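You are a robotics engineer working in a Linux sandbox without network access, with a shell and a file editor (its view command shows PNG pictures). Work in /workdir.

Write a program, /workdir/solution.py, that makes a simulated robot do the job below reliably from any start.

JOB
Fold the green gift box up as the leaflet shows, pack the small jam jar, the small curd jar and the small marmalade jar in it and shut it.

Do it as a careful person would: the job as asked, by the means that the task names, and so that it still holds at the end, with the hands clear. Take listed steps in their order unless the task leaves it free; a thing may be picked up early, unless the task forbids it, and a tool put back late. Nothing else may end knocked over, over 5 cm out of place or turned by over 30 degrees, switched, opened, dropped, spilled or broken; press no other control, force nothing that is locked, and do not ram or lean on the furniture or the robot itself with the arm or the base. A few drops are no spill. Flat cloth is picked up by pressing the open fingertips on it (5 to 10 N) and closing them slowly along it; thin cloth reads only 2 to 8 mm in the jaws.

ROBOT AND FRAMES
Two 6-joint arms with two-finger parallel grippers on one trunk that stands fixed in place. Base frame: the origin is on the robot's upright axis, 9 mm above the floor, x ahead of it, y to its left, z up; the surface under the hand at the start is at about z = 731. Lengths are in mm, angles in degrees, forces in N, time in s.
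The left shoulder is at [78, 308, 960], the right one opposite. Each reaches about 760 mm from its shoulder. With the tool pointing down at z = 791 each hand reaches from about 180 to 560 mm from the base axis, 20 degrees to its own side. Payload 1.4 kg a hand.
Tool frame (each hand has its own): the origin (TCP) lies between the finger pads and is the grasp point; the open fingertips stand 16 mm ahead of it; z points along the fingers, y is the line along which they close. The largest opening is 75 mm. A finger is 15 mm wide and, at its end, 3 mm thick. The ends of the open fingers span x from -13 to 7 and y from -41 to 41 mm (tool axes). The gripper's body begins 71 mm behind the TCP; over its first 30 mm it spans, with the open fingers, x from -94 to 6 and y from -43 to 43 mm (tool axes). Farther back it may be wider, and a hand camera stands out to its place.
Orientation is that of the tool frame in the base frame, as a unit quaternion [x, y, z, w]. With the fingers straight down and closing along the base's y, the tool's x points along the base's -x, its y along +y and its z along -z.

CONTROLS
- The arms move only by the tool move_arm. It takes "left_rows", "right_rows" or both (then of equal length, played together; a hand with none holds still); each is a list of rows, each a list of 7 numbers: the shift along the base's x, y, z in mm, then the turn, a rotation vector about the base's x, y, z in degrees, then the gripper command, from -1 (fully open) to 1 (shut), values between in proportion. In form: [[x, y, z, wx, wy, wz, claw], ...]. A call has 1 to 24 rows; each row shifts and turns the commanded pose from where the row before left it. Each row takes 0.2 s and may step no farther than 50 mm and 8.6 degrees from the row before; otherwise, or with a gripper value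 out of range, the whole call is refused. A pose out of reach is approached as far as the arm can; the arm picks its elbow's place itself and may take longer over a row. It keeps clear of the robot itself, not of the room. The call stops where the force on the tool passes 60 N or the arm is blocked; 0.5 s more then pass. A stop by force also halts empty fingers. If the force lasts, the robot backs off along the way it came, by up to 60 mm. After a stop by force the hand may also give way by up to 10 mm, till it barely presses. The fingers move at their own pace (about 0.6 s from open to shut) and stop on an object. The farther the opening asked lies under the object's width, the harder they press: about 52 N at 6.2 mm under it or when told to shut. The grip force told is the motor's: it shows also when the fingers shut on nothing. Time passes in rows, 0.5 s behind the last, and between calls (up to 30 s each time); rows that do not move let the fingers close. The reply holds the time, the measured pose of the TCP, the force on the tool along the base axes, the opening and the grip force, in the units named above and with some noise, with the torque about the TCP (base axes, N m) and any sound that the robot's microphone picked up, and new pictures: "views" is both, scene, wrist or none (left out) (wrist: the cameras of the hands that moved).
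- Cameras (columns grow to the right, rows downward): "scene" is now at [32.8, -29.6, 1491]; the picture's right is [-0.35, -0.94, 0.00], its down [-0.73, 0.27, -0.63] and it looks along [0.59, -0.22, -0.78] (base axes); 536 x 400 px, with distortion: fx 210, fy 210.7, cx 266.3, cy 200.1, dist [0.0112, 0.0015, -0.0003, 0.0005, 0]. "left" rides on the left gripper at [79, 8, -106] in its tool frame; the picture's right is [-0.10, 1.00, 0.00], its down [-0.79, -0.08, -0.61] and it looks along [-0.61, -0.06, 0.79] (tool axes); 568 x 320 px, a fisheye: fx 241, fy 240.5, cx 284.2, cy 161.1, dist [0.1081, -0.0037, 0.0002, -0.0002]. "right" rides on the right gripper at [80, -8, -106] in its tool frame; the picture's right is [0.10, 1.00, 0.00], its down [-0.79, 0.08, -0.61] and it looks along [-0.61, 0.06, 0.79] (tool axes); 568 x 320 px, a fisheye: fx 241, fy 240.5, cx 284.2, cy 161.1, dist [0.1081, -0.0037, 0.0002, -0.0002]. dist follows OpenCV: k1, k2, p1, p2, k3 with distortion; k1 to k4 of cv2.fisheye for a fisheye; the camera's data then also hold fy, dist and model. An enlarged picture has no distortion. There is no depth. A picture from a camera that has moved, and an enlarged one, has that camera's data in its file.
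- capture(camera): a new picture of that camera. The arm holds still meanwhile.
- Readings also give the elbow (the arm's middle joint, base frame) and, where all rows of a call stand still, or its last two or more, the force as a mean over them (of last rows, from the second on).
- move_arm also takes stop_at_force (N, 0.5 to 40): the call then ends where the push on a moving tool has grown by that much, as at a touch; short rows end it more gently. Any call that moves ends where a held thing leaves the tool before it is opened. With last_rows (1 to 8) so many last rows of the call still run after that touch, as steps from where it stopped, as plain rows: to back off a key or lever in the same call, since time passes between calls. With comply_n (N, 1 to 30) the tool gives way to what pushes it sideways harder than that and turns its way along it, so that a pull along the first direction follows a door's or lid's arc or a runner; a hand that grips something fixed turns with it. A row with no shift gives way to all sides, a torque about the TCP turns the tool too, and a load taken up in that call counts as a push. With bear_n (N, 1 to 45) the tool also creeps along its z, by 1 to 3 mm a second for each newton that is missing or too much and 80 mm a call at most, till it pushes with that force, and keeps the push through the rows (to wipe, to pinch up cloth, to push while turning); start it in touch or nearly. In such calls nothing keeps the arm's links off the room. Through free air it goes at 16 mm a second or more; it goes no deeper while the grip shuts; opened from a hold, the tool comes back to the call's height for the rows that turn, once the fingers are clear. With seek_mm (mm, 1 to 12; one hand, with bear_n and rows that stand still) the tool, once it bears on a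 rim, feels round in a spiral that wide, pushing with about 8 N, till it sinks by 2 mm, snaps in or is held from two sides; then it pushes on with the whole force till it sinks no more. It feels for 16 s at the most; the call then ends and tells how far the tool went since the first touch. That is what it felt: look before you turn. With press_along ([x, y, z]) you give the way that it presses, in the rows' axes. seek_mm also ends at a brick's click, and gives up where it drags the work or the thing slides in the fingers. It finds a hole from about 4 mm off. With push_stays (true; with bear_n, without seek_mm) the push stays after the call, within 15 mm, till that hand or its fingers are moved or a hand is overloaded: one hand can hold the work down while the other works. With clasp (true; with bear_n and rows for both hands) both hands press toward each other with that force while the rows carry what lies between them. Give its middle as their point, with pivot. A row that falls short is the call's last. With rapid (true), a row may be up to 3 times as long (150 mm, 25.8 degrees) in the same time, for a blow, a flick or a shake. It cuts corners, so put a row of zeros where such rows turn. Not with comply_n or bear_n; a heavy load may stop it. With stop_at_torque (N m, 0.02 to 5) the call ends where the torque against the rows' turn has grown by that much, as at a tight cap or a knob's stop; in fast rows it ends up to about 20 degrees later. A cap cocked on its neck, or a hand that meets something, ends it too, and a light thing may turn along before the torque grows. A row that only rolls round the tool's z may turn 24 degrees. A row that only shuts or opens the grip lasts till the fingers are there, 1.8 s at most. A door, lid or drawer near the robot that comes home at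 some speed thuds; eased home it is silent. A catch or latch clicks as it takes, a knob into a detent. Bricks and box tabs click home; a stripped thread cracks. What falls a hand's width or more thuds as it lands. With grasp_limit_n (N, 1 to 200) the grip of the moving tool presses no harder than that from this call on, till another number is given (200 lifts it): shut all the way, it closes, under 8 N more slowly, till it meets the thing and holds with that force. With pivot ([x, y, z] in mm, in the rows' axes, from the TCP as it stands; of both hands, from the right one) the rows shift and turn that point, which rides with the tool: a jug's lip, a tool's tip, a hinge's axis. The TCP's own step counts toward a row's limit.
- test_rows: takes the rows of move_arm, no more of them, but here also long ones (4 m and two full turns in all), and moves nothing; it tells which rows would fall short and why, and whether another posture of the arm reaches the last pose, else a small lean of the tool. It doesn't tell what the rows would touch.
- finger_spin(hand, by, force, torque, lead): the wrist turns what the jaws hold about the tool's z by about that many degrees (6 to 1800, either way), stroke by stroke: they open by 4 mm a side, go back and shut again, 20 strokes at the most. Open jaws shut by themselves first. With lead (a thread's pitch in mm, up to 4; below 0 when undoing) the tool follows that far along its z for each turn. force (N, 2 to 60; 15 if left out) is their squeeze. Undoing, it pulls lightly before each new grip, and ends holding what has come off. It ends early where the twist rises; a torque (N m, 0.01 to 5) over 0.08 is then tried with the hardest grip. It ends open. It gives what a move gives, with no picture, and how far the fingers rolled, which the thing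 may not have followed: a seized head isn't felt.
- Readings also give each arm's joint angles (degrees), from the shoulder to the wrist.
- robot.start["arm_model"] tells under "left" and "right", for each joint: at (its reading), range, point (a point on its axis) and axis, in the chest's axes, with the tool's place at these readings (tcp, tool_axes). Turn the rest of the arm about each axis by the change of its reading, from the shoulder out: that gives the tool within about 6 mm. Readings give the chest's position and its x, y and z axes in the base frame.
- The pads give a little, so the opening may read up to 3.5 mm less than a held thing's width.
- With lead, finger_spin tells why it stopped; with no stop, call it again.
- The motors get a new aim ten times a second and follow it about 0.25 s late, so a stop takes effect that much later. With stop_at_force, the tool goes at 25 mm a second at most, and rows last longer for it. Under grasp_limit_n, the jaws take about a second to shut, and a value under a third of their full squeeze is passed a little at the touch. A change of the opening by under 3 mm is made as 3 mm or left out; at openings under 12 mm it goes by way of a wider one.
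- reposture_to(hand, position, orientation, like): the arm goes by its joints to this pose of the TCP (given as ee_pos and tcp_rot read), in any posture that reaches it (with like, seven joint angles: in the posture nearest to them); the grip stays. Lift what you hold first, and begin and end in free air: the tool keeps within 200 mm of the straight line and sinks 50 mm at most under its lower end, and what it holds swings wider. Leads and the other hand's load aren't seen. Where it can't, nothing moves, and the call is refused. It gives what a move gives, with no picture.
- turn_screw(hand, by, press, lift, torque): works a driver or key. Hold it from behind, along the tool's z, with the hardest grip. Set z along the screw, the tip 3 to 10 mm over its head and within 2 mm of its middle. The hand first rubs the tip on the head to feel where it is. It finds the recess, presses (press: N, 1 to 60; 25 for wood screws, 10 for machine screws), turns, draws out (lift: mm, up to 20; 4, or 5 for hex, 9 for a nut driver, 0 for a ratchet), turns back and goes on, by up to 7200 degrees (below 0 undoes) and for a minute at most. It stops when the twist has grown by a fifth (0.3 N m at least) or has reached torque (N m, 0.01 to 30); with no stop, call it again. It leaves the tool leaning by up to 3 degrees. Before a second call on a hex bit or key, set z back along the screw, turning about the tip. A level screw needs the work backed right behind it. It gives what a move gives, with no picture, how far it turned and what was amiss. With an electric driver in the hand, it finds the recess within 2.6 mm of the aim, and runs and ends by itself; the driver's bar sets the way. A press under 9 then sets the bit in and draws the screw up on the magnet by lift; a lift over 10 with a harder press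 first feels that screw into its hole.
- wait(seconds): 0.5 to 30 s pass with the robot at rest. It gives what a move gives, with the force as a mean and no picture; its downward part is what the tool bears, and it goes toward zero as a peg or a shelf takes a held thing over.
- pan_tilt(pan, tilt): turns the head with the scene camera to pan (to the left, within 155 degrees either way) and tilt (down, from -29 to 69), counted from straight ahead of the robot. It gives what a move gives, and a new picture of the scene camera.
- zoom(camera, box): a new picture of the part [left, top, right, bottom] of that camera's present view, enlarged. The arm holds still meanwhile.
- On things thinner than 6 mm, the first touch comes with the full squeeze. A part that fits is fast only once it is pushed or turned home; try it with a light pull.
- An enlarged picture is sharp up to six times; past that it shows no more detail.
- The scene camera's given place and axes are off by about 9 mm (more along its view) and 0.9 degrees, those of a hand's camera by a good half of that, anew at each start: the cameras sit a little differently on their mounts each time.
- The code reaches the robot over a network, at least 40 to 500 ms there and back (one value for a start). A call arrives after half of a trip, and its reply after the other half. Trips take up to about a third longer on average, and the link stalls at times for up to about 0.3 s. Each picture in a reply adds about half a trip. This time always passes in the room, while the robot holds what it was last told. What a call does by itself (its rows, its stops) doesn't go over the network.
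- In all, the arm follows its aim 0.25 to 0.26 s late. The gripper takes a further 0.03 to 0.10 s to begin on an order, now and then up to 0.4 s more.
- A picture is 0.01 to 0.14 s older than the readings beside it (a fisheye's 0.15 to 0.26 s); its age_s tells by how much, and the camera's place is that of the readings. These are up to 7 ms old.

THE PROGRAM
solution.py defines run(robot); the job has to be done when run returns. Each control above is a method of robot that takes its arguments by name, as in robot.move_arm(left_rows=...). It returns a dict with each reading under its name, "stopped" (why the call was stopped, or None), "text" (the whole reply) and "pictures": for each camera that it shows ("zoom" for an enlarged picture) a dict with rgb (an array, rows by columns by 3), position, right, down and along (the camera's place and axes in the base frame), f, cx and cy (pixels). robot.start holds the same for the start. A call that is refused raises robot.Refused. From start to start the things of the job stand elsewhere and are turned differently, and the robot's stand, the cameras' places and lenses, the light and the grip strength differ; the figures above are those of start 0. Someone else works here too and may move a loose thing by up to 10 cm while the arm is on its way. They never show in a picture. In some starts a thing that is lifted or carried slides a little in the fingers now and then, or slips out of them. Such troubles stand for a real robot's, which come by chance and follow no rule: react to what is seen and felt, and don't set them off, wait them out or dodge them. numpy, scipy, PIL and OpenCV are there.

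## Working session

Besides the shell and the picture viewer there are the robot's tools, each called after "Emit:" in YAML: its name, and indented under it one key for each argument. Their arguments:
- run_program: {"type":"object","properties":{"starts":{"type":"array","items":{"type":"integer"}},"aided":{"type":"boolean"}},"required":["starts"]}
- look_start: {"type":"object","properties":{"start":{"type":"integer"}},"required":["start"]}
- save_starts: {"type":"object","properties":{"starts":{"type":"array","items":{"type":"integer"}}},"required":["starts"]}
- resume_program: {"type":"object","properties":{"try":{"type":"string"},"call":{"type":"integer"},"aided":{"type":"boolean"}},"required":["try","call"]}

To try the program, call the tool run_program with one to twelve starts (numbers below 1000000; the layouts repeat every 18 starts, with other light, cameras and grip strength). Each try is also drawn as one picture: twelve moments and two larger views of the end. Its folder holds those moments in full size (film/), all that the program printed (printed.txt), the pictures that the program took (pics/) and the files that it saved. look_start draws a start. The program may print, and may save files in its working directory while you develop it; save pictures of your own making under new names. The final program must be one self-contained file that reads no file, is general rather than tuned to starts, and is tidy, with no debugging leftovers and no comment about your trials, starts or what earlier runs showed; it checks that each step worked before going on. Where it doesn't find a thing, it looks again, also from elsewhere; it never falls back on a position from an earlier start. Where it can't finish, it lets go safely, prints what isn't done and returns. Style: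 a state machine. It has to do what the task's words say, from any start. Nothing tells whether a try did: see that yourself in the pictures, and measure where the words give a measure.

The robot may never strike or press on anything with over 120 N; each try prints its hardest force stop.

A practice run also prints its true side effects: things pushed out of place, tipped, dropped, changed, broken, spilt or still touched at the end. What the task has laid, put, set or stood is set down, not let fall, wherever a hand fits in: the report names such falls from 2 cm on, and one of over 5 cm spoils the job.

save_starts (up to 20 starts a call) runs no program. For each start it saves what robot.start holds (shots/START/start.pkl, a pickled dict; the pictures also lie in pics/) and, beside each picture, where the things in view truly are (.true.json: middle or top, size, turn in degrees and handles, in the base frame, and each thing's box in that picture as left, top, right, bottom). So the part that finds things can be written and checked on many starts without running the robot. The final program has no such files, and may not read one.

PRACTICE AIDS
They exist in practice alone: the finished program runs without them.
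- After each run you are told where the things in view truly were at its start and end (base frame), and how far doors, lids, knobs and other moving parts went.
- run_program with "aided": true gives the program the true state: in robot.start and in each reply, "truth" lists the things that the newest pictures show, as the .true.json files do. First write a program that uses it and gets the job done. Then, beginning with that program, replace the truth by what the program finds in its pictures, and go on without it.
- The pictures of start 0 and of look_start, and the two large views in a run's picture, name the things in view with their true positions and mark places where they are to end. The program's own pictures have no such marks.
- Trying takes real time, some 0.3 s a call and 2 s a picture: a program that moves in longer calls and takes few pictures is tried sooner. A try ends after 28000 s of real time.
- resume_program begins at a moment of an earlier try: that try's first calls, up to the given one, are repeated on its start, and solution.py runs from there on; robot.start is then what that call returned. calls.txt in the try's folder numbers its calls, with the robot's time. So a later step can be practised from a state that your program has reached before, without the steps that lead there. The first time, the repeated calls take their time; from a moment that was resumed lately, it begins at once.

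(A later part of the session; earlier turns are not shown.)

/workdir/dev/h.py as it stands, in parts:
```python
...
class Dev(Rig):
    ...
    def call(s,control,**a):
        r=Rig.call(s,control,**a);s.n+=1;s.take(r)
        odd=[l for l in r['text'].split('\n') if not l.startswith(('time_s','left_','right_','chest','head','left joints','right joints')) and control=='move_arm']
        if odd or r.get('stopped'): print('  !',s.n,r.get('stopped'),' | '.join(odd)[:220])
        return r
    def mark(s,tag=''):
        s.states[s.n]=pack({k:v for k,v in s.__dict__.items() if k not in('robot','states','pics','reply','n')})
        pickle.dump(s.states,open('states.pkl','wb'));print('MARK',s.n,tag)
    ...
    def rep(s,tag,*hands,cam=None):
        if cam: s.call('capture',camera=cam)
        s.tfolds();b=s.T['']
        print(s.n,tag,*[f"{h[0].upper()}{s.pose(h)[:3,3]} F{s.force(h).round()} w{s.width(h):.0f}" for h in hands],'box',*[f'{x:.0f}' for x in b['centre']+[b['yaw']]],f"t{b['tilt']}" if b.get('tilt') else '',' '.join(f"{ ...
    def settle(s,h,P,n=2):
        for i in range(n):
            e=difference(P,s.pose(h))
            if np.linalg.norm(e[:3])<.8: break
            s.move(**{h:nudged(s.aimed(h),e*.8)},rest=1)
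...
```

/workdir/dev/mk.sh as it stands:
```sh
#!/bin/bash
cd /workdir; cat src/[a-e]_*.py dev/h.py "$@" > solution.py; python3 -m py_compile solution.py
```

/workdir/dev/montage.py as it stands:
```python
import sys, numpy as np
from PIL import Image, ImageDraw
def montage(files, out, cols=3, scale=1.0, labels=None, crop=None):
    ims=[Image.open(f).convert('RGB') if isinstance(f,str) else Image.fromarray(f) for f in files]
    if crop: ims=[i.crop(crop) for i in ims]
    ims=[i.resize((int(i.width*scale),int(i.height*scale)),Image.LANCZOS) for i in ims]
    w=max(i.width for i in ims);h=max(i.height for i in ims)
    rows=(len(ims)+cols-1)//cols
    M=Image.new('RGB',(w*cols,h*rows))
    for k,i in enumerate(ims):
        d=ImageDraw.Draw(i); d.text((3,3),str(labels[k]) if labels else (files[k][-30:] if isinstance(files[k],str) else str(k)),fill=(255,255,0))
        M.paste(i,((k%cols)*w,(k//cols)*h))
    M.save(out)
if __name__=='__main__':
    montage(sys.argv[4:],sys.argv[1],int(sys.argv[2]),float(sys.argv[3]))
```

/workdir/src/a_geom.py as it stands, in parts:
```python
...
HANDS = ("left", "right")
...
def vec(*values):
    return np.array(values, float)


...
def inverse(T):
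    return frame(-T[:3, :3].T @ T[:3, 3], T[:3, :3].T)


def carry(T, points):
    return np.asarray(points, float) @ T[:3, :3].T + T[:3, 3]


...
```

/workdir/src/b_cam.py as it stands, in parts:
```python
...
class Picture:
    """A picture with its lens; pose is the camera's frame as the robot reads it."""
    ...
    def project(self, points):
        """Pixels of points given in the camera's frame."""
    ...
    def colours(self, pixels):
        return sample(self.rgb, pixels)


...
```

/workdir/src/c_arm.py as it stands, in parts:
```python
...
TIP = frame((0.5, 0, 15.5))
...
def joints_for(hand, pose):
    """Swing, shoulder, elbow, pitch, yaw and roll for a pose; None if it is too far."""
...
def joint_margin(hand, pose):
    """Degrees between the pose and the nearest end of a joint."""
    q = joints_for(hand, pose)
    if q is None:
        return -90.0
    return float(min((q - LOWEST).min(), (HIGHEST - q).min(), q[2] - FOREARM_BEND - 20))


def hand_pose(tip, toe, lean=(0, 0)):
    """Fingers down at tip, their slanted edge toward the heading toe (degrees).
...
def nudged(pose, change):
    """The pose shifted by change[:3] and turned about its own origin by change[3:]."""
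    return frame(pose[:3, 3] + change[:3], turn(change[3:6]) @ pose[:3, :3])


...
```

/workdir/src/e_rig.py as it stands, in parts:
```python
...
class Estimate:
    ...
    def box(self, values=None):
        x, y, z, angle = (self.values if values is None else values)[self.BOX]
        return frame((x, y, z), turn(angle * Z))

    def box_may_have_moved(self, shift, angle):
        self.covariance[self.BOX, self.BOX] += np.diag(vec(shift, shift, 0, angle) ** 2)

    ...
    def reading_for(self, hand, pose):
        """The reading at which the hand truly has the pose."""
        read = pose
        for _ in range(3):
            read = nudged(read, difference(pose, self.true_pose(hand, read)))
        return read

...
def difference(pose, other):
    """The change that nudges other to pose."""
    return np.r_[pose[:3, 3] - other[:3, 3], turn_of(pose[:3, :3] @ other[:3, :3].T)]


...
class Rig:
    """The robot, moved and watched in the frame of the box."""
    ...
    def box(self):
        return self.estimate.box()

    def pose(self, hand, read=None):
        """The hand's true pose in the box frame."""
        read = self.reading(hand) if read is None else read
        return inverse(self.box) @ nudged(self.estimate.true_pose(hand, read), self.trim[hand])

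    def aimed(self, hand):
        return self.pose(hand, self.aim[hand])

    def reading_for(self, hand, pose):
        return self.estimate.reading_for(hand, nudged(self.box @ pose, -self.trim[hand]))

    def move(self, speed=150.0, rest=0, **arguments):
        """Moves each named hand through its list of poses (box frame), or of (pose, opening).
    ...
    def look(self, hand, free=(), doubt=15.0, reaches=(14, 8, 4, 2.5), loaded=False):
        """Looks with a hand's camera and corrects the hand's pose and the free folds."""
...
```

```bash
cd /workdir; head -14 runs/011_start4/printed.txt | cut -c1-180; ls runs/011_start4/film; python3 dev/montage.py view/a.png 3 0.8 $(ls runs/011_start4/pics/*scene.png | sed -n '2p;5p;9p')
```

```text
14 drag L[-27.8  -0.5   5. ] F[0. 6. 8.] w0 box 461 -85 741 -88  
16 drag L[-27.2  -1.3   5.1] F[-2.  4.  8.] w0 box 461 -85 741 -88  
18 drag L[-23.5  -7.    5.7] F[-1.  4.  6.] w0 box 460 -85 741 -88  
20 drag L[-16.8 -24.7   6.4] F[3. 8. 4.] w0 box 459 -86 741 -88  
[141, 277]
MARK 22 
  ! 23 None right hand out of reach, approached as far as the arm can: row 5 (row 5: the arm would meet the robot's body; short by 9.0 mm and 0.0 degrees)
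24 under R[  56.5 -136.3    6.3] F[1. 0. 1.] w0 box 459 -86 741 -88  
  ! 25 None right hand out of reach, approached as far as the arm can: row 1 (row 1: the arm would meet the robot's body; short by 6.0 mm and 2.0 degrees)
26 a-10 R[  56.5 -136.3    6.3] F[ 0. -0.  1.] w0 box 459 -86 741 -88  
  ! 27 None right hand out of reach, approached as far as the arm can: row 1 (row 1: the arm would meet the robot's body; short by 7.0 mm and 2.0 degrees)
28 a0 R[  56.5 -136.3    6.3] F[1. 1. 2.] w0 box 459 -86 741 -88  
  ! 29 None right hand out of reach, approached as far as the arm can: row 1 (row 1: the arm would meet the robot's body; short by 7.0 mm and 2.0 degrees)
30 a10 R[  56.5 -136.3    6.3] F[ 1. -0.  1.] w0 box 459 -86 741 -88  
00_13s.png
01_17s.png
02_20s.png
03_26s.png
04_27s.png
05_31s.png
06_32s.png
07_36s.png
08_40s.png
09_44s.png
10_67s.png
11_67s.png
```

View /workdir/view/a.png

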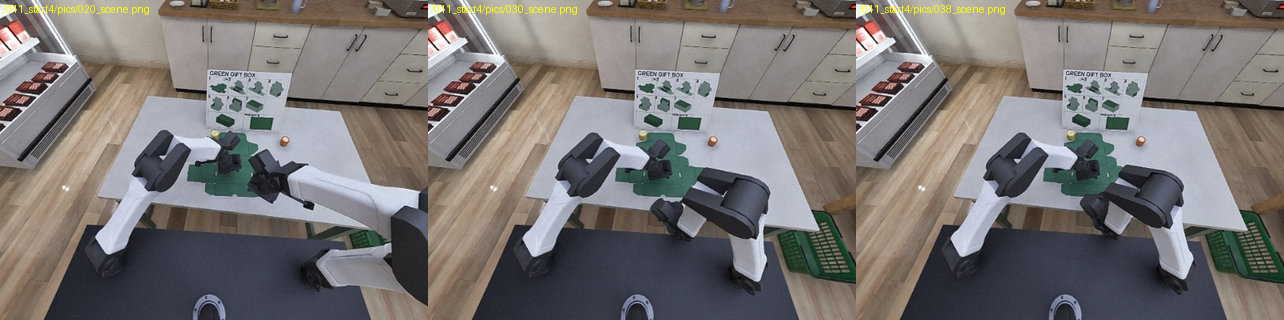

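```bash
cd /workdir; cat >> dev/h.py <<'EOF'
def retruth(r,cam='scene'):
    r.call('capture',camera=cam);T=r.T[''];r.estimate.values[[0,1,3]]=[*T['centre'][:2],T['yaw']];r.estimate.box_may_have_moved(.6,.4)
def test(r,h,*Ps,world=True):
    rows=[];a=r.aim[h]@inverse(TIP)
    for P in Ps:
        b=(P if world else r.reading_for(h,P))@inverse(TIP);rows.append([*map(float,difference(b,a)),1.]);a=b
    return r.robot.test_rows(**{h+'_rows':rows})
EOF
cat > dev/e9.py <<'EOF'
def run(robot):
    r=Dev(robot,('008_start4',11))
    r.move(right=hand_pose([150,-120,150],120,(0,0)),left=hand_pose([-30,0,30],0,(-25,0)))
    B0=r.box.copy()
    for op,dz in ((0,-8),(40,-8),(40,-25),(70,-3)):
        L=lambda z:hand_pose([0,30,z],45)
        r.move(left=[(L(25),op)],rest=2);r.look('left');r.settle('left',L(25))
        r.move(left=L(3+dz),speed=40,rest=2);r.rep(f'press {op} {dz}','left')
        for i in range(2):
            r.move(left=nudged(r.aimed('left'),vec(0,-20,0,0,0,0)),speed=30,rest=1);r.rep('drag','left',cam='scene')
        P=r.pose('left');r.move(left=[nudged(P,vec(0,0,0,0,0,0)),nudged(P,vec(0,0,25,0,0,0))]);retruth(r)
        if np.linalg.norm(r.box[:3,3]-B0[:3,3])>55: break
    r.mark()
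    r.move(left=inverse(r.box)@hand_pose([300,450,930],0))
    for y in (-150,-50):
      for z in (760,820):
        for lean in (0,-45):
            t=test(r,'right',hand_pose([450,y,z],60,(lean,0)),*[hand_pose([x,y,z],60,(lean,0)) for x in range(440,60,-20)])
            print(y,z,lean,t['text'][:160].replace('\n',' '))
    print(t.keys())
EOF
dev/mk.sh dev/e9.py
```

```text
(no output)
```

Emit:
resume_program:
  try: "runs/008_start4"
  call: 11
  aided: true

```text
start 4: the program ran to its end; ended at 51 s after 54 calls; force stops 0; side effects: none; picture: runs/012_start4/film.png
truly, at the start (base frame, mm): green gift box middle [460.0, -85.0, 741.0], turned -88.0 degrees; small jam jar middle [441.0, 240.0, 760.0], turned -112.0 degrees; green gift box inside top [464.0, -85.0, 743.0], turned -88.0 degrees; small curd jar middle [686.0, 21.0, 760.0], turned 138.0 degrees; small marmalade jar middle [667.0, -355.0, 760.0], turned 85.0 degrees; green gift box left front ear middle [376.0, 25.0, 741.0], turned to -0.0 degrees (shut 90.0, open 0.0); green gift box left inner wall middle [455.0, 109.0, 741.0], turned to -0.0 degrees (shut 90.0, open 0.0); green gift box left wall top middle [456.0, 75.0, 741.0], turned to -0.0 degrees (shut 90.0, open 0.0); green gift box left outer wall middle [457.0, 40.0, 741.0], turned to 0.0 degrees (shut 90.0, open 0.0); green gift box right front ear middle [382.0, -200.0, 741.0], turned to -0.0 degrees (shut 90.0, open 0.0); green gift box front wall middle [378.0, -87.0, 741.0], turned to 0.0 degrees (shut 90.0, open 0.0); green gift box right outer wall middle [464.0, -210.0, 741.0], turned to 0.0 degrees (shut 90.0, open 0.0); green gift box right wall top middle [465.0, -245.0, 741.0], turned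 to -0.0 degrees (shut 90.0, open 0.0); green gift box left back ear middle [539.0, 30.0, 741.0], turned to 0.0 degrees (shut 90.0, open 0.0); green gift box right inner wall middle [466.0, -279.0, 741.0], turned to -0.0 degrees (shut 90.0, open 0.0); green gift box right back ear middle [545.0, -195.0, 741.0], turned to 0.0 degrees (shut 90.0, open 0.0)
truly, at the end (base frame, mm): green gift box middle [461.0, -85.0, 741.0], turned -88.0 degrees; small jam jar middle [441.0, 240.0, 760.0], turned -112.0 degrees; green gift box inside top [464.0, -85.0, 743.0], turned -88.0 degrees; small curd jar middle [686.0, 21.0, 760.0], turned 138.0 degrees; small marmalade jar middle [667.0, -355.0, 760.0], turned 85.0 degrees; green gift box right front ear middle [382.0, -200.0, 741.0], turned to 0.0 degrees (shut 90.0, open 0.0); green gift box right wall top middle [465.0, -245.0, 741.0], turned to -0.0 degrees (shut 90.0, open 0.0); green gift box right outer wall middle [464.0, -210.0, 741.0], turned to 0.0 degrees (shut 90.0, open 0.0); green gift box right inner wall middle [466.0, -279.0, 741.0], turned to -0.0 degrees (shut 90.0, open 0.0); green gift box front wall middle [378.0, -87.0, 741.0], turned to 0.0 degrees (shut 90.0, open 0.0); green gift box right back ear middle [545.0, -195.0, 741.0], turned to 0.0 degrees (shut 90.0, open 0.0); green gift box back wall middle [544.0, -83.0, 741.0], turned to -0.0 degrees (shut 90.0, open 0.0); green gift box left front ear middle [376.0, 25.0, 741.0], turned to 0.0 degrees (shut 90.0, open 0.0); green gift box right lid wing middle [628.0, -186.0, 741.0], turned to 0.0 degrees (shut 90.0, open 0.0); green gift box left outer wall middle [457.0, 40.0, 741.0], turned to 0.0 degrees (shut 90.0, open 0.0); green gift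 box lid middle [625.0, -81.0, 741.0], turned to -0.0 degrees (shut 90.0, open 0.0)
truly, parts that move: green gift box left front ear turns from 90 (shut) to 0 (open) degrees: -0 at the start, -0 to -0 on the way, 0 at the end; green gift box left inner wall turns from 90 (shut) to 0 (open) degrees: -0 at the start, -0 to -0 on the way, -0 at the end; green gift box left wall top turns from 90 (shut) to 0 (open) degrees: -0 at the start, -0 to -0 on the way, -0 at the end; green gift box left outer wall turns from 90 (shut) to 0 (open) degrees: 0 at the start, 0 to 0 on the way, 0 at the end; green gift box right front ear turns from 90 (shut) to 0 (open) degrees: -0 at the start, -0 to -0 on the way, 0 at the end; green gift box front wall turns from 90 (shut) to 0 (open) degrees: 0 at the start, 0 to 0 on the way, 0 at the end; green gift box right outer wall turns from 90 (shut) to 0 (open) degrees: 0 at the start, 0 to 0 on the way, 0 at the end; green gift box right wall top turns from 90 (shut) to 0 (open) degrees: -0 at the start, -0 to -0 on the way, -0 at the end
 741 -88  
41 drag L[ -8.6 -56.8  50.6] F[ 6.  6. -0.] w40 box 461 -85 741 -88  
43 drag L[ -8.7 -77.   49.2] F[ 2.  3. -0.] w40 box 461 -85 741 -88  
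  ! 46 None left hand out of reach, approached as far as the arm can: row 2 (row 2: the arm can't take that pose from this posture; short by 24.0 mm and 4.0 degrees)
  ! 48 None left hand out of reach, approached as far as the arm can: row 1 (row 1: the arm can't take that pose from this posture; short by 25.0 mm and 4.0 degrees)
  ! 49 None left hand out of reach, approached as far as the arm can: row 1 (row 1: the arm can't take that pose from this posture; short by 25.0 mm and 3.0 degrees)
  ! 50 None left hand out of reach, approached as far as the arm can: row 1 (row 1: the arm can't take that pose from this posture; short by 7.0 mm and 1.0 degrees)
50 press 70 -3 L[-15.3 -58.6  51.7] F[ 2.  2. -2.] w70 box 461 -85 741 -88  
52 drag L[-15.9 -75.6  52.7] F[ 3.  3. -0.] w70 box 461 -85 741 -88  
54 drag L[-14.7 -95.   53.9] F[4. 2. 0.] w70 box 461 -85 741 -88  
MARK 56 
-150 760 0 right hand would fall short: row 15, 16, 17, 18, 19, 20 (row 15: the arm would meet the robot's body; short by 18.0 mm and 0.0 degrees; no clear posture reaches
-150 760 -45 right hand would fall short: row 10, 11, 12, 13, 14, 15, 16, 17, 18, 19, 20 (row 10: the arm would meet the robot's body; short by 23.0 mm and 0.0 degrees; no c
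-150 820 0 right hand would fall short: row 16, 17, 18, 19, 20 (row 16: the arm would meet the robot's body; short by 17.0 mm and 0.0 degrees; no clear posture reaches the
-150 820 -45 right hand would fall short: row 12, 13, 14, 15, 16, 17, 18, 19, 20 (row 12: the arm would meet the robot's body; short by 9.0 mm and 0.0 degrees; no clear post
-50 760 0 right hand would fall short: row 15, 16, 17, 18, 19, 20 (row 15: the arm would meet the robot's body; short by 18.0 mm and 0.0 degrees; no clear posture reaches
-50 760 -45 right hand would fall short: row 10, 11, 12, 13, 14, 15, 16, 17, 18, 19, 20 (row 10: the arm would meet the robot's body; short by 23.0 mm and 0.0 degrees; no c
-50 820 0 right hand would fall short: row 16, 17, 18, 19, 20 (row 16: the arm would meet the robot's body; short by 16.0 mm and 0.0 degrees; no clear posture reaches the
-50 820 -45 right hand would fall short: row 12, 13, 14, 15, 16, 17, 18, 19, 20 (row 12: the arm would meet the robot's body; short by 9.0 mm and 0.0 degrees; no clear post
dict_keys(['stopped', 'text', 'right hand would fall short', 'truth', 'pictures'])
```

```bash
cd /workdir; python3 - <<'EOF'
import re
s=open('dev/h.py').read()
s=s.replace("    def mark(s","""    def move(s,**a):
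        for h in HANDS:
            if h in a:
                for st in (a[h] if isinstance(a[h],list) else [a[h]]):
                    P=st[0] if isinstance(st,tuple) else st
                    if P is not None and joint_margin(h,s.box@P)<1:
                        q=joints_for(h,s.box@P);raise RuntimeError(f'{h} margin {P[:3,3]} {q}')
        return Rig.move(s,**a)
    def mark(s""")
open('dev/h.py','w').write(s)
EOF
cat > dev/e9.py <<'EOF'
def run(robot):
    r=Dev(robot)
    W=lambda P:inverse(r.box)@P
    r.move(right=W(hand_pose([300,-300,930],0)),left=(hand_pose([0,30,100],30),40),rest=2);print(r.look('left',reaches=(30,20,12,6,3)))
    B0=r.box.copy()
    for op,dz in ((0,-8),(40,-8),(40,-25),(70,-3)):
        L=lambda z:hand_pose([0,30,z],30)
        r.move(left=[(L(25),op)],rest=2);r.look('left');r.settle('left',L(25))
        r.move(left=L(3+dz),speed=40,rest=2);r.rep(f'press {op} {dz}','left')
        for i in range(2):
            r.move(left=nudged(r.aimed('left'),vec(10,-20,0,0,0,0)),speed=30,rest=1);r.rep('drag','left',cam='scene')
        P=r.pose('left');r.move(left=[nudged(P,vec(0,0,0,0,0,0)),nudged(P,vec(0,0,25,0,0,0))]);retruth(r)
        if np.linalg.norm(r.box[:3,3]-B0[:3,3])>45: break
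    r.mark()
EOF
dev/mk.sh dev/e9.py
```

```text
(no output)
```

Emit:
run_program:
  starts: [10]
  aided: true

```text
start 10: the program ran to its end; ended at 44 s after 35 calls; force stops 0; side effects: none; picture: runs/013_start10/film.png
truly, at the start (base frame, mm): green gift box middle [378.0, 13.0, 750.0], turned -66.0 degrees; small jam jar middle [547.0, 221.0, 768.0], turned -179.0 degrees; green gift box inside top [381.0, 14.0, 751.0], turned -66.0 degrees; small curd jar middle [448.0, 307.0, 768.0], turned 30.0 degrees; small marmalade jar middle [609.0, -188.0, 768.0], turned 60.0 degrees; green gift box right front ear middle [350.0, -124.0, 750.0], turned to -0.0 degrees (shut 90.0, open 0.0); green gift box front wall middle [302.0, -22.0, 750.0], turned to 0.0 degrees (shut 90.0, open 0.0); green gift box right outer wall middle [429.0, -101.0, 750.0], turned to -0.0 degrees (shut 90.0, open 0.0); green gift box right wall top middle [444.0, -133.0, 750.0], turned to -0.0 degrees (shut 90.0, open 0.0); green gift box right inner wall middle [458.0, -164.0, 750.0], turned to -0.0 degrees (shut 90.0, open 0.0); green gift box right back ear middle [498.0, -56.0, 750.0], turned to 0.0 degrees (shut 90.0, open 0.0); green gift box left front ear middle [257.0, 81.0, 750.0], turned to -0.0 degrees (shut 90.0, open 0.0); green gift box back wall middle [454.0, 47.0, 750.0], turned to -0.0 degrees (shut 90.0, open 0.0); green gift box left outer wall middle [326.0, 126.0, 750.0], turned to -0.0 degrees (shut 90.0, open 0.0); green gift box left wall top middle [312.0, 158.0, 750.0], turned to -0.0 degrees (shut 90.0, open 0.0); green gift box left back ear middle [406.0, 149.0, 750.0], turned to 0.0 degrees (shut 90.0, open 0.0)
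truly, at the end (base frame, mm): green gift box middle [338.0, -44.0, 750.0], turned -65.0 degrees; small jam jar middle [547.0, 221.0, 768.0], turned -179.0 degrees; green gift box inside top [341.0, -43.0, 751.0], turned -65.0 degrees; small curd jar middle [448.0, 307.0, 768.0], turned 30.0 degrees; small marmalade jar middle [609.0, -188.0, 768.0], turned 60.0 degrees; green gift box back wall middle [413.0, -9.0, 750.0], turned to -0.0 degrees (shut 90.0, open 0.0); green gift box front wall middle [263.0, -79.0, 750.0], turned to 0.0 degrees (shut 90.0, open 0.0); green gift box left back ear middle [364.0, 92.0, 750.0], turned to 0.0 degrees (shut 90.0, open 0.0); green gift box right back ear middle [459.0, -112.0, 750.0], turned to 0.0 degrees (shut 90.0, open 0.0); green gift box left outer wall middle [285.0, 69.0, 750.0], turned to 0.0 degrees (shut 90.0, open 0.0); green gift box right outer wall middle [390.0, -158.0, 750.0], turned to 0.0 degrees (shut 90.0, open 0.0); green gift box lid middle [487.0, 25.0, 750.0], turned to -0.0 degrees (shut 90.0, open 0.0); green gift box left front ear middle [216.0, 24.0, 750.0], turned to 0.0 degrees (shut 90.0, open 0.0); green gift box right front ear middle [311.0, -181.0, 750.0], turned to 0.0 degrees (shut 90.0, open 0.0); green gift box left wall top middle [270.0, 101.0, 750.0], turned to -0.0 degrees (shut 90.0, open 0.0); green gift box right wall top middle [405.0, -189.0, 750.0], turned to 0.0 degrees (shut 90.0, open 0.0)
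truly, parts that move: green gift box right front ear turns from 90 (shut) to 0 (open) degrees: -0 at the start, -0 to -0 on the way, 0 at the end; green gift box front wall turns from 90 (shut) to 0 (open) degrees: 0 at the start, 0 to 0 on the way, 0 at the end; green gift box right outer wall turns from 90 (shut) to 0 (open) degrees: -0 at the start, -0 to -0 on the way, 0 at the end; green gift box right wall top turns from 90 (shut) to 0 (open) degrees: -0 at the start, -0 to -0 on the way, 0 at the end; green gift box right inner wall turns from 90 (shut) to 0 (open) degrees: -0 at the start, -0 to -0 on the way, -0 at the end; green gift box right back ear turns from 90 (shut) to 0 (open) degrees: 0 at the start, 0 to 0 on the way, 0 at the end; green gift box left front ear turns from 90 (shut) to 0 (open) degrees: -0 at the start, -0 to -0 on the way, 0 at the end; green gift box back wall turns from 90 (shut) to 0 (open) degrees: -0 at the start, -0 to -0 on the way, -0 at the end
[214, 282]
7 press 0 -8 L[ 3.2 30.3  1.8] F[0. 1. 2.] w0 box 378 13 750 -66  
9 drag L[10.2 15.7  1.6] F[-1.  0.  1.] w0 box 371 4 750 -65  
11 drag L[20.4 -6.8  2. ] F[-1. -1.  1.] w0 box 363 -6 750 -65  
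18 press 40 -8 L[ 1.7 29.7  1.6] F[-5. -2.  2.] w40 box 363 -6 750 -65  
20 drag L[10.8 14.2  1.9] F[-3. -1.  2.] w40 box 359 -12 750 -65  
22 drag L[22.4 -6.8  2.1] F[-3. -1.  1.] w40 box 352 -20 750 -65  
29 press 40 -25 L[ 2.5 29.3  0.8] F[ 2.  1. 10.] w40 box 352 -20 750 -65  
31 drag L[ 7.9 20.1  1.1] F[-7.  0.  7.] w40 box 349 -27 750 -65  
33 drag L[20.2  0.8  1.5] F[-2.  1.  8.] w40 box 338 -44 750 -65  
MARK 35
```

```bash
cd /workdir; cat > dev/top.py <<'EOF'
import pickle,sys,json
for f in ('src/a_geom.py','src/b_cam.py'): exec(open(f).read())
sys.path.insert(0,'dev');from montage import montage
from PIL import Image
def top(p,z,S=.4):
    xs=np.arange(1000,0,-1/S);ys=np.arange(750,-750,-1/S);Yy,Xx=np.meshgrid(ys,xs)
    P=np.stack([Xx,Yy,0*Xx+z],-1).reshape(-1,3)
    im=p.colours(p.project(carry(inverse(p.pose),P)).reshape(*Xx.shape,2)).astype(np.uint8)
    o=im.copy()
    for x in range(0,1000,100): cv2.line(o,(0,int((1000-x)*S)),(9999,int((1000-x)*S)),(255,0,0) if x==300 else (0,0,255),1)
    for y in range(-700,701,100): cv2.line(o,(int((750-y)*S),0),(int((750-y)*S),9999),(255,0,0) if y==0 else (0,0,255),1)
    return cv2.addWeighted(im,.7,o,.3,0)
def load(f):
    d=json.load(open(f[:-4]+'.json'));d['rgb']=np.array(Image.open(f).convert('RGB'));return Picture(d)
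if __name__=='__main__':
    ims=[]
    for s in range(18):
        st=pickle.load(open(f'shots/{s}/start.pkl','rb'));z=[t for t in json.load(open(f'shots/{s}/pics/000_scene.true.json'))['things'] if t['name']=='green gift box'][0]['foot_top_z'][0]
        ims.append(top(Picture(st['pictures']['scene']),z,.27))
    montage(ims,'view/a.png',4,1)
EOF
python3 dev/top.py
```

```text
(no output)
```

View /workdir/view/a.png

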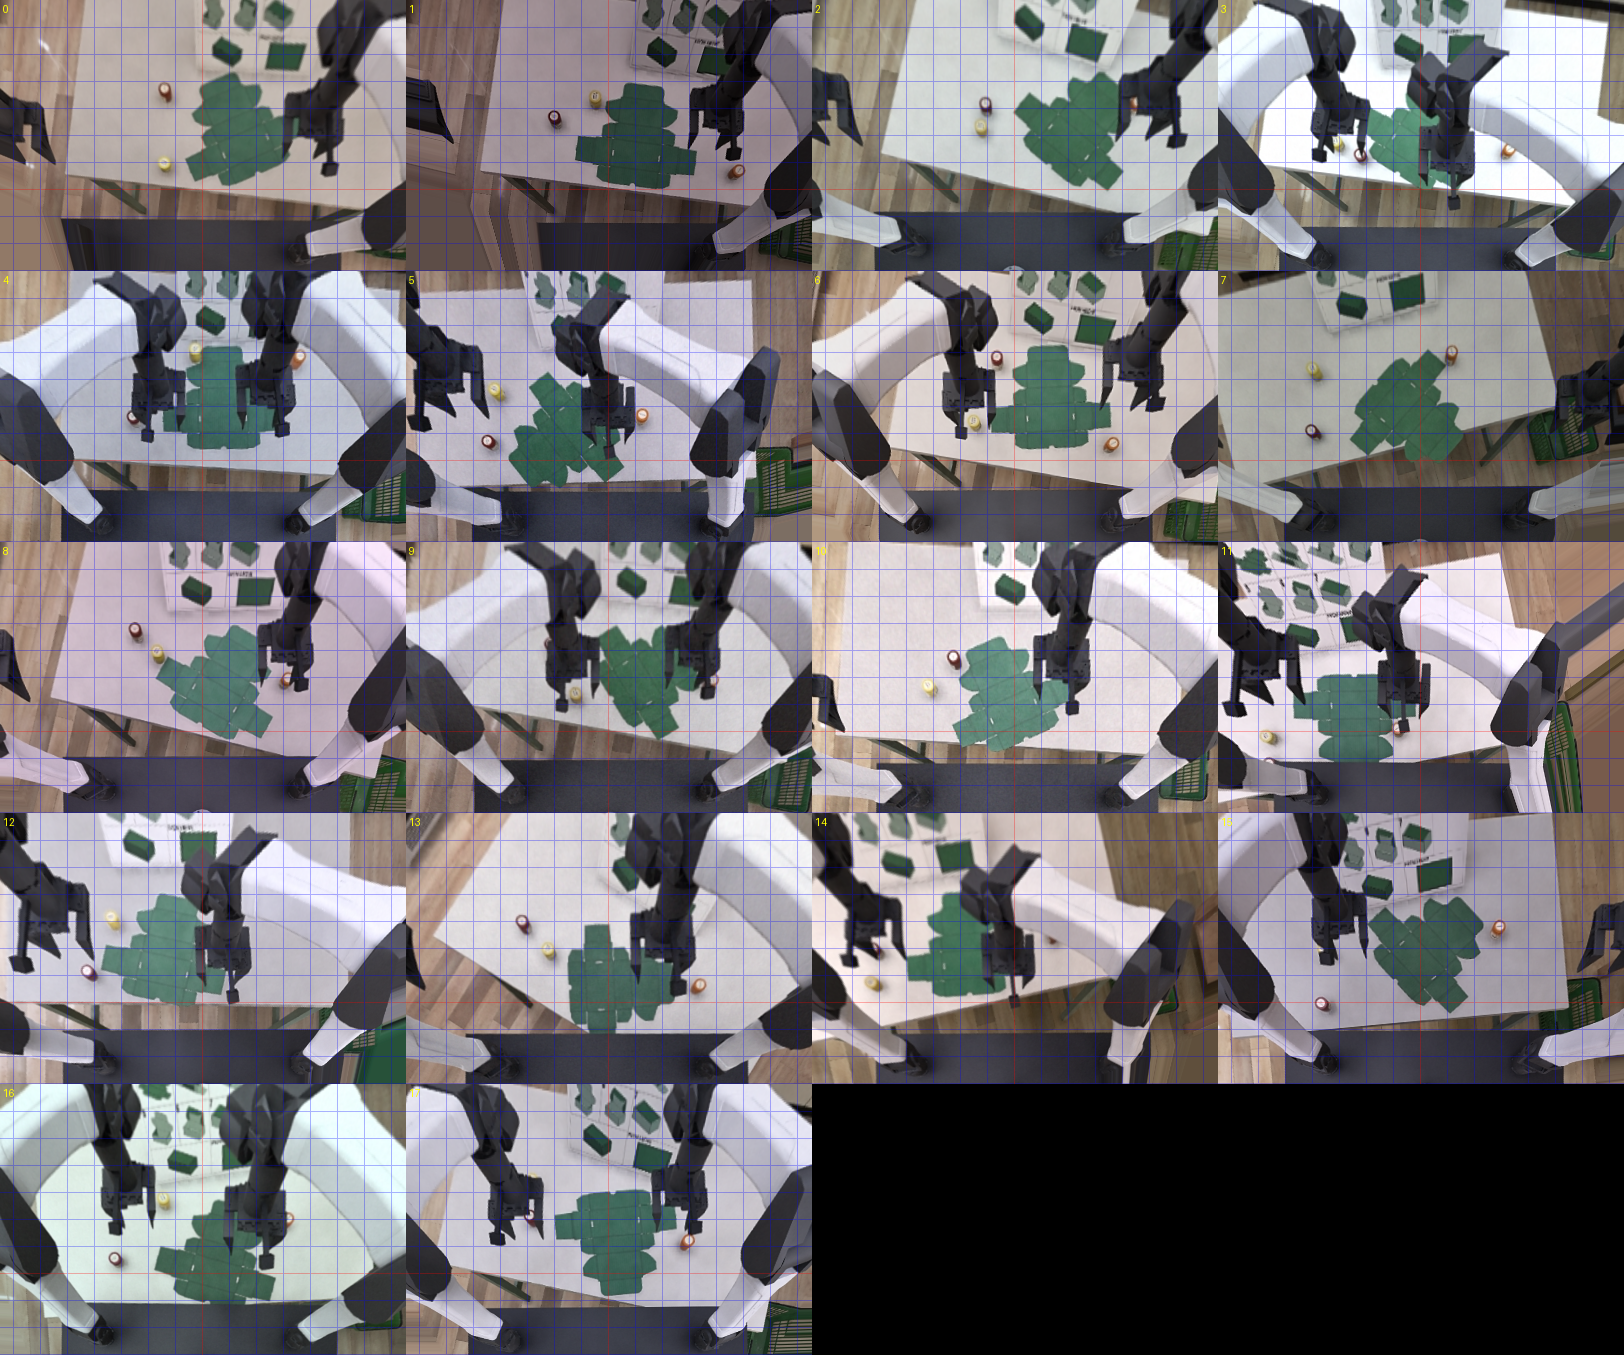

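```bash
cd /workdir && ls && wc -l src/*.py dev/*.py && cat src/a_geom.py && cat dev/h.py && cat dev/mk.sh
```

```text
__pycache__
dev
pics
runs
shots
solution.py
src
start0
view
  139 src/a_geom.py
   94 src/b_cam.py
  112 src/c_arm.py
   91 src/d_see.py
  177 src/e_rig.py
   55 dev/base.py
   20 dev/cal1.py
   22 dev/cal2.py
   20 dev/e1.py
   20 dev/e2.py
   28 dev/e3.py
   20 dev/e4.py
   19 dev/e5.py
   12 dev/e6.py
   21 dev/e7.py
   18 dev/e8.py
   14 dev/e9.py
   17 dev/fing.py
   56 dev/fing2.py
   21 dev/geo0.py
   25 dev/gr.py
   60 dev/h.py
    4 dev/ll.py
   15 dev/montage.py
   15 dev/ortho.py
   25 dev/outl.py
   48 dev/sil.py
   20 dev/top.py
 1188 total
import math

import cv2
import numpy as np
from scipy.spatial.transform import Rotation

X, Y, Z = np.eye(3)
HANDS = ("left", "right")


# ---------------------------------------------------------------- frames

def vec(*values):
    return np.array(values, float)


def unit(v):
    return np.asarray(v, float) / np.linalg.norm(v)


def sin(deg):
    return math.sin(math.radians(deg))


def cos(deg):
    return math.cos(math.radians(deg))


def wrap(deg):
    return (deg + 180.0) % 360.0 - 180.0


def turn(rotation_vector):
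    """Rotation matrix of a rotation vector in degrees."""
    return cv2.Rodrigues(np.radians(np.asarray(rotation_vector, float)))[0]


def turn_of(matrix):
    """Rotation vector, in degrees, of a rotation matrix."""
    return np.degrees(Rotation.from_matrix(matrix).as_rotvec())


def frame(place=(0, 0, 0), axes=None):
    T = np.eye(4)
    T[:3, 3] = place
    if axes is not None:
        T[:3, :3] = axes
    return T


def about(point, rotation_vector):
    """The motion that turns space about an axis through the point."""
    R = turn(rotation_vector)
    return frame(point - R @ point, R)


def inverse(T):
    return frame(-T[:3, :3].T @ T[:3, 3], T[:3, :3].T)


def carry(T, points):
    return np.asarray(points, float) @ T[:3, :3].T + T[:3, 3]


def heading(T):
    return math.degrees(math.atan2(T[1, 0], T[0, 0]))


# ---------------------------------------------------------------- the box
# Box frame: origin on the table under the middle of the bottom, x along the
# front wall to its right end, y toward the lid, z up. Outlines are those of
# the flat blank.

BOARD = 3.0
HALF_X, HALF_Y, WALL = 93.3, 51.5, 63.0
EAR_X, TOP_X, INNER_X, END_X = 90.1, 156.3, 163.1, 224.5
LID_Y, FLAP_Y, END_Y, WING_X = 114.4, 214.3, 270.3, 82.0


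def both_halves(half):
    return half + [(-x, y) for x, y in reversed(half)]


def blank_panels():
    """name: (parent, point on the hinge, hinge axis, outline)"""
    ear = [(EAR_X, 55), (133.5, 55), (137.3, 59), (137.3, 96), (112.7, 110.3), (EAR_X, 111.8)]
    wing = [(WING_X, 117.5), (91, 118.5), (102.3, 123), (109, 127.5), (119, 137), (127.6, 147),
            (136, 159), (136, 187.6), (WING_X, 206.6)]
    inner = [(INNER_X, 48), (END_X, 45.2), (END_X, -45.2), (INNER_X, -48)]
    panels = {
        "bottom": (None, None, None, both_halves([(HALF_X, -HALF_Y), (HALF_X, HALF_Y)])),
        "front": ("bottom", (0, -HALF_Y), -X, both_halves(
            [(4.2, -104), (9.4, -108.3), (11.3, -LID_Y), (90.3, -LID_Y), (90.3, -HALF_Y)])),
        "back": ("bottom", (0, HALF_Y), X, both_halves([(90.3, HALF_Y), (90.3, LID_Y)])),
        "lid": ("back", (0, LID_Y), X, both_halves([(82.5, LID_Y), (82.5, FLAP_Y)])),
        "flap": ("lid", (0, FLAP_Y), X, both_halves(
            [(77.2, FLAP_Y), (77.2, 249), (75.6, 257), (70.7, 264), (64, 268.5), (55, END_Y)])),
    }
    for side, s in (("left", -1), ("right", 1)):
        def add(name, parent, hinge, outline):
            panels[f"{side} {name}"] = (parent, (s * hinge, 0), -s * Y,
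                                        [(s * x, y) for x, y in outline])
        add("front ear", "front", EAR_X, [(x, -y) for x, y in ear])
        add("back ear", "back", EAR_X, ear)
        add("wing", "lid", WING_X, wing)
        add("outer", "bottom", HALF_X, [(HALF_X, 52.2), (TOP_X, 52.2), (TOP_X, -52.2), (HALF_X, -52.2)])
        add("top", f"{side} outer", TOP_X, [(TOP_X, 48.2), (INNER_X, 48), (INNER_X, -48), (TOP_X, -48.2)])
        add("inner", f"{side} top", INNER_X, inner)
    return panels


PANELS = blank_panels()
CREASES = [name for name in PANELS if name != "bottom"]


def panel_frames(folds):
    """For each panel, the motion from the flat blank to its folded place."""
    frames = {}
    for name, (parent, point, axis, _) in PANELS.items():
        if parent is None:
            frames[name] = np.eye(4)
        else:
            frames[name] = frames[parent] @ about(vec(*point, BOARD / 2), axis * folds.get(name, 0.0))
    return frames


def along_outline(corners, spacing):
    """Points along a closed outline, and the outline's direction at each."""
    corners = np.asarray(corners, float)
    points, directions = [], []
    for a, b in zip(corners, np.roll(corners, -1, 0)):
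        count = max(1, round(np.linalg.norm(b - a) / spacing))
        points += [a + (b - a) * (i + 0.5) / count for i in range(count)]
        directions += [unit(b - a)] * count
    return np.array(points), np.array(directions)


def at_height(points, z):
    return np.column_stack([points, np.full(len(points), z)])

import pickle, copy, os
np.set_printoptions(precision=1,suppress=True,linewidth=200)
def tname(n):
    n=n.replace('green gift box','').strip().replace('wall top','top').replace(' wall','').replace('lid wing','wing').replace('tuck ','')
    return n
SHORT=lambda n:''.join(w[0] for w in n.split()) if ' ' in n else n
class Dev(Rig):
    def __init__(s,robot,state=None):
        s.robot=robot;s.n=0;s.T={};s.states={};s.pics=[]
        if state:
            S=pickle.load(open('/workdir/runs/'+state[0]+'/states.pkl','rb'))
            s.n=state[1];s.__dict__.update(unpack(S[s.n]));s.reply=robot.start
        else:
            Rig.__init__(s,robot);s.take(robot.start)
            T=s.T[''];s.estimate.values[:4]=[*T['centre'][:2],T['centre'][2]-1.5,T['yaw']];s.estimate.box_may_have_moved(1,.5);s.estimate.covariance[2,2]=1
    def take(s,r):
        s.fresh={tname(t['name']):t for t in r.get('truth',[])};s.T.update(s.fresh)
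    def call(s,control,**a):
        r=Rig.call(s,control,**a);s.n+=1;s.take(r)
        odd=[l for l in r['text'].split('\n') if not l.startswith(('time_s','left_','right_','chest','head','left joints','right joints')) and control=='move_arm']
        if odd or r.get('stopped'): print('  !',s.n,r.get('stopped'),' | '.join(odd)[:220])
        return r
    def move(s,**a):
        for h in HANDS:
            if h in a:
                for st in (a[h] if isinstance(a[h],list) else [a[h]]):
                    P=st[0] if isinstance(st,tuple) else st
                    if P is not None and joint_margin(h,s.box@P)<1:
                        q=joints_for(h,s.box@P);raise RuntimeError(f'{h} margin {P[:3,3]} {q}')
        return Rig.move(s,**a)
    def mark(s,tag=''):
        s.states[s.n]=pack({k:v for k,v in s.__dict__.items() if k not in('robot','states','pics','reply','n')})
        pickle.dump(s.states,open('states.pkl','wb'));print('MARK',s.n,tag)
    def tfolds(s):
        for k,t in s.fresh.items():
            if 'now' in t: s.folds[k]=t['now']
    def rep(s,tag,*hands,cam=None):
        if cam: s.call('capture',camera=cam)
        s.tfolds();b=s.T['']
        print(s.n,tag,*[f"{h[0].upper()}{s.pose(h)[:3,3]} F{s.force(h).round()} w{s.width(h):.0f}" for h in hands],'box',*[f'{x:.0f}' for x in b['centre']+[b['yaw']]],f"t{b['tilt']}" if b.get('tilt') else '',' '.join(f"{SHORT(k)}={t['now']:.0f}" for k,t in s.fresh.items() if abs(t.get('now',0))>0.9))
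    def settle(s,h,P,n=2):
        for i in range(n):
            e=difference(P,s.pose(h))
            if np.linalg.norm(e[:3])<.8: break
            s.move(**{h:nudged(s.aimed(h),e*.8)},rest=1)
def pack(d):
    d=dict(d);d['estimate']=dict(d['estimate'].__dict__);return copy.deepcopy(d)
def unpack(d):
    e=Estimate();e.__dict__.update(d['estimate']);d['estimate']=e;return d
def sync(r,*hands):
    for h in hands:
        r.move(**{h:[None]},rest=3);r.aim[h]=r.reading(h)
def retruth(r,cam='scene'):
    r.call('capture',camera=cam);T=r.T[''];r.estimate.values[[0,1,3]]=[*T['centre'][:2],T['yaw']];r.estimate.box_may_have_moved(.6,.4)
def test(r,h,*Ps,world=True):
    rows=[];a=r.aim[h]@inverse(TIP)
    for P in Ps:
        b=(P if world else r.reading_for(h,P))@inverse(TIP);rows.append([*map(float,difference(b,a)),1.]);a=b
    return r.robot.test_rows(**{h+'_rows':rows})
#!/bin/bash
cd /workdir; cat src/[a-e]_*.py dev/h.py "$@" > solution.py; python3 -m py_compile solution.py
```

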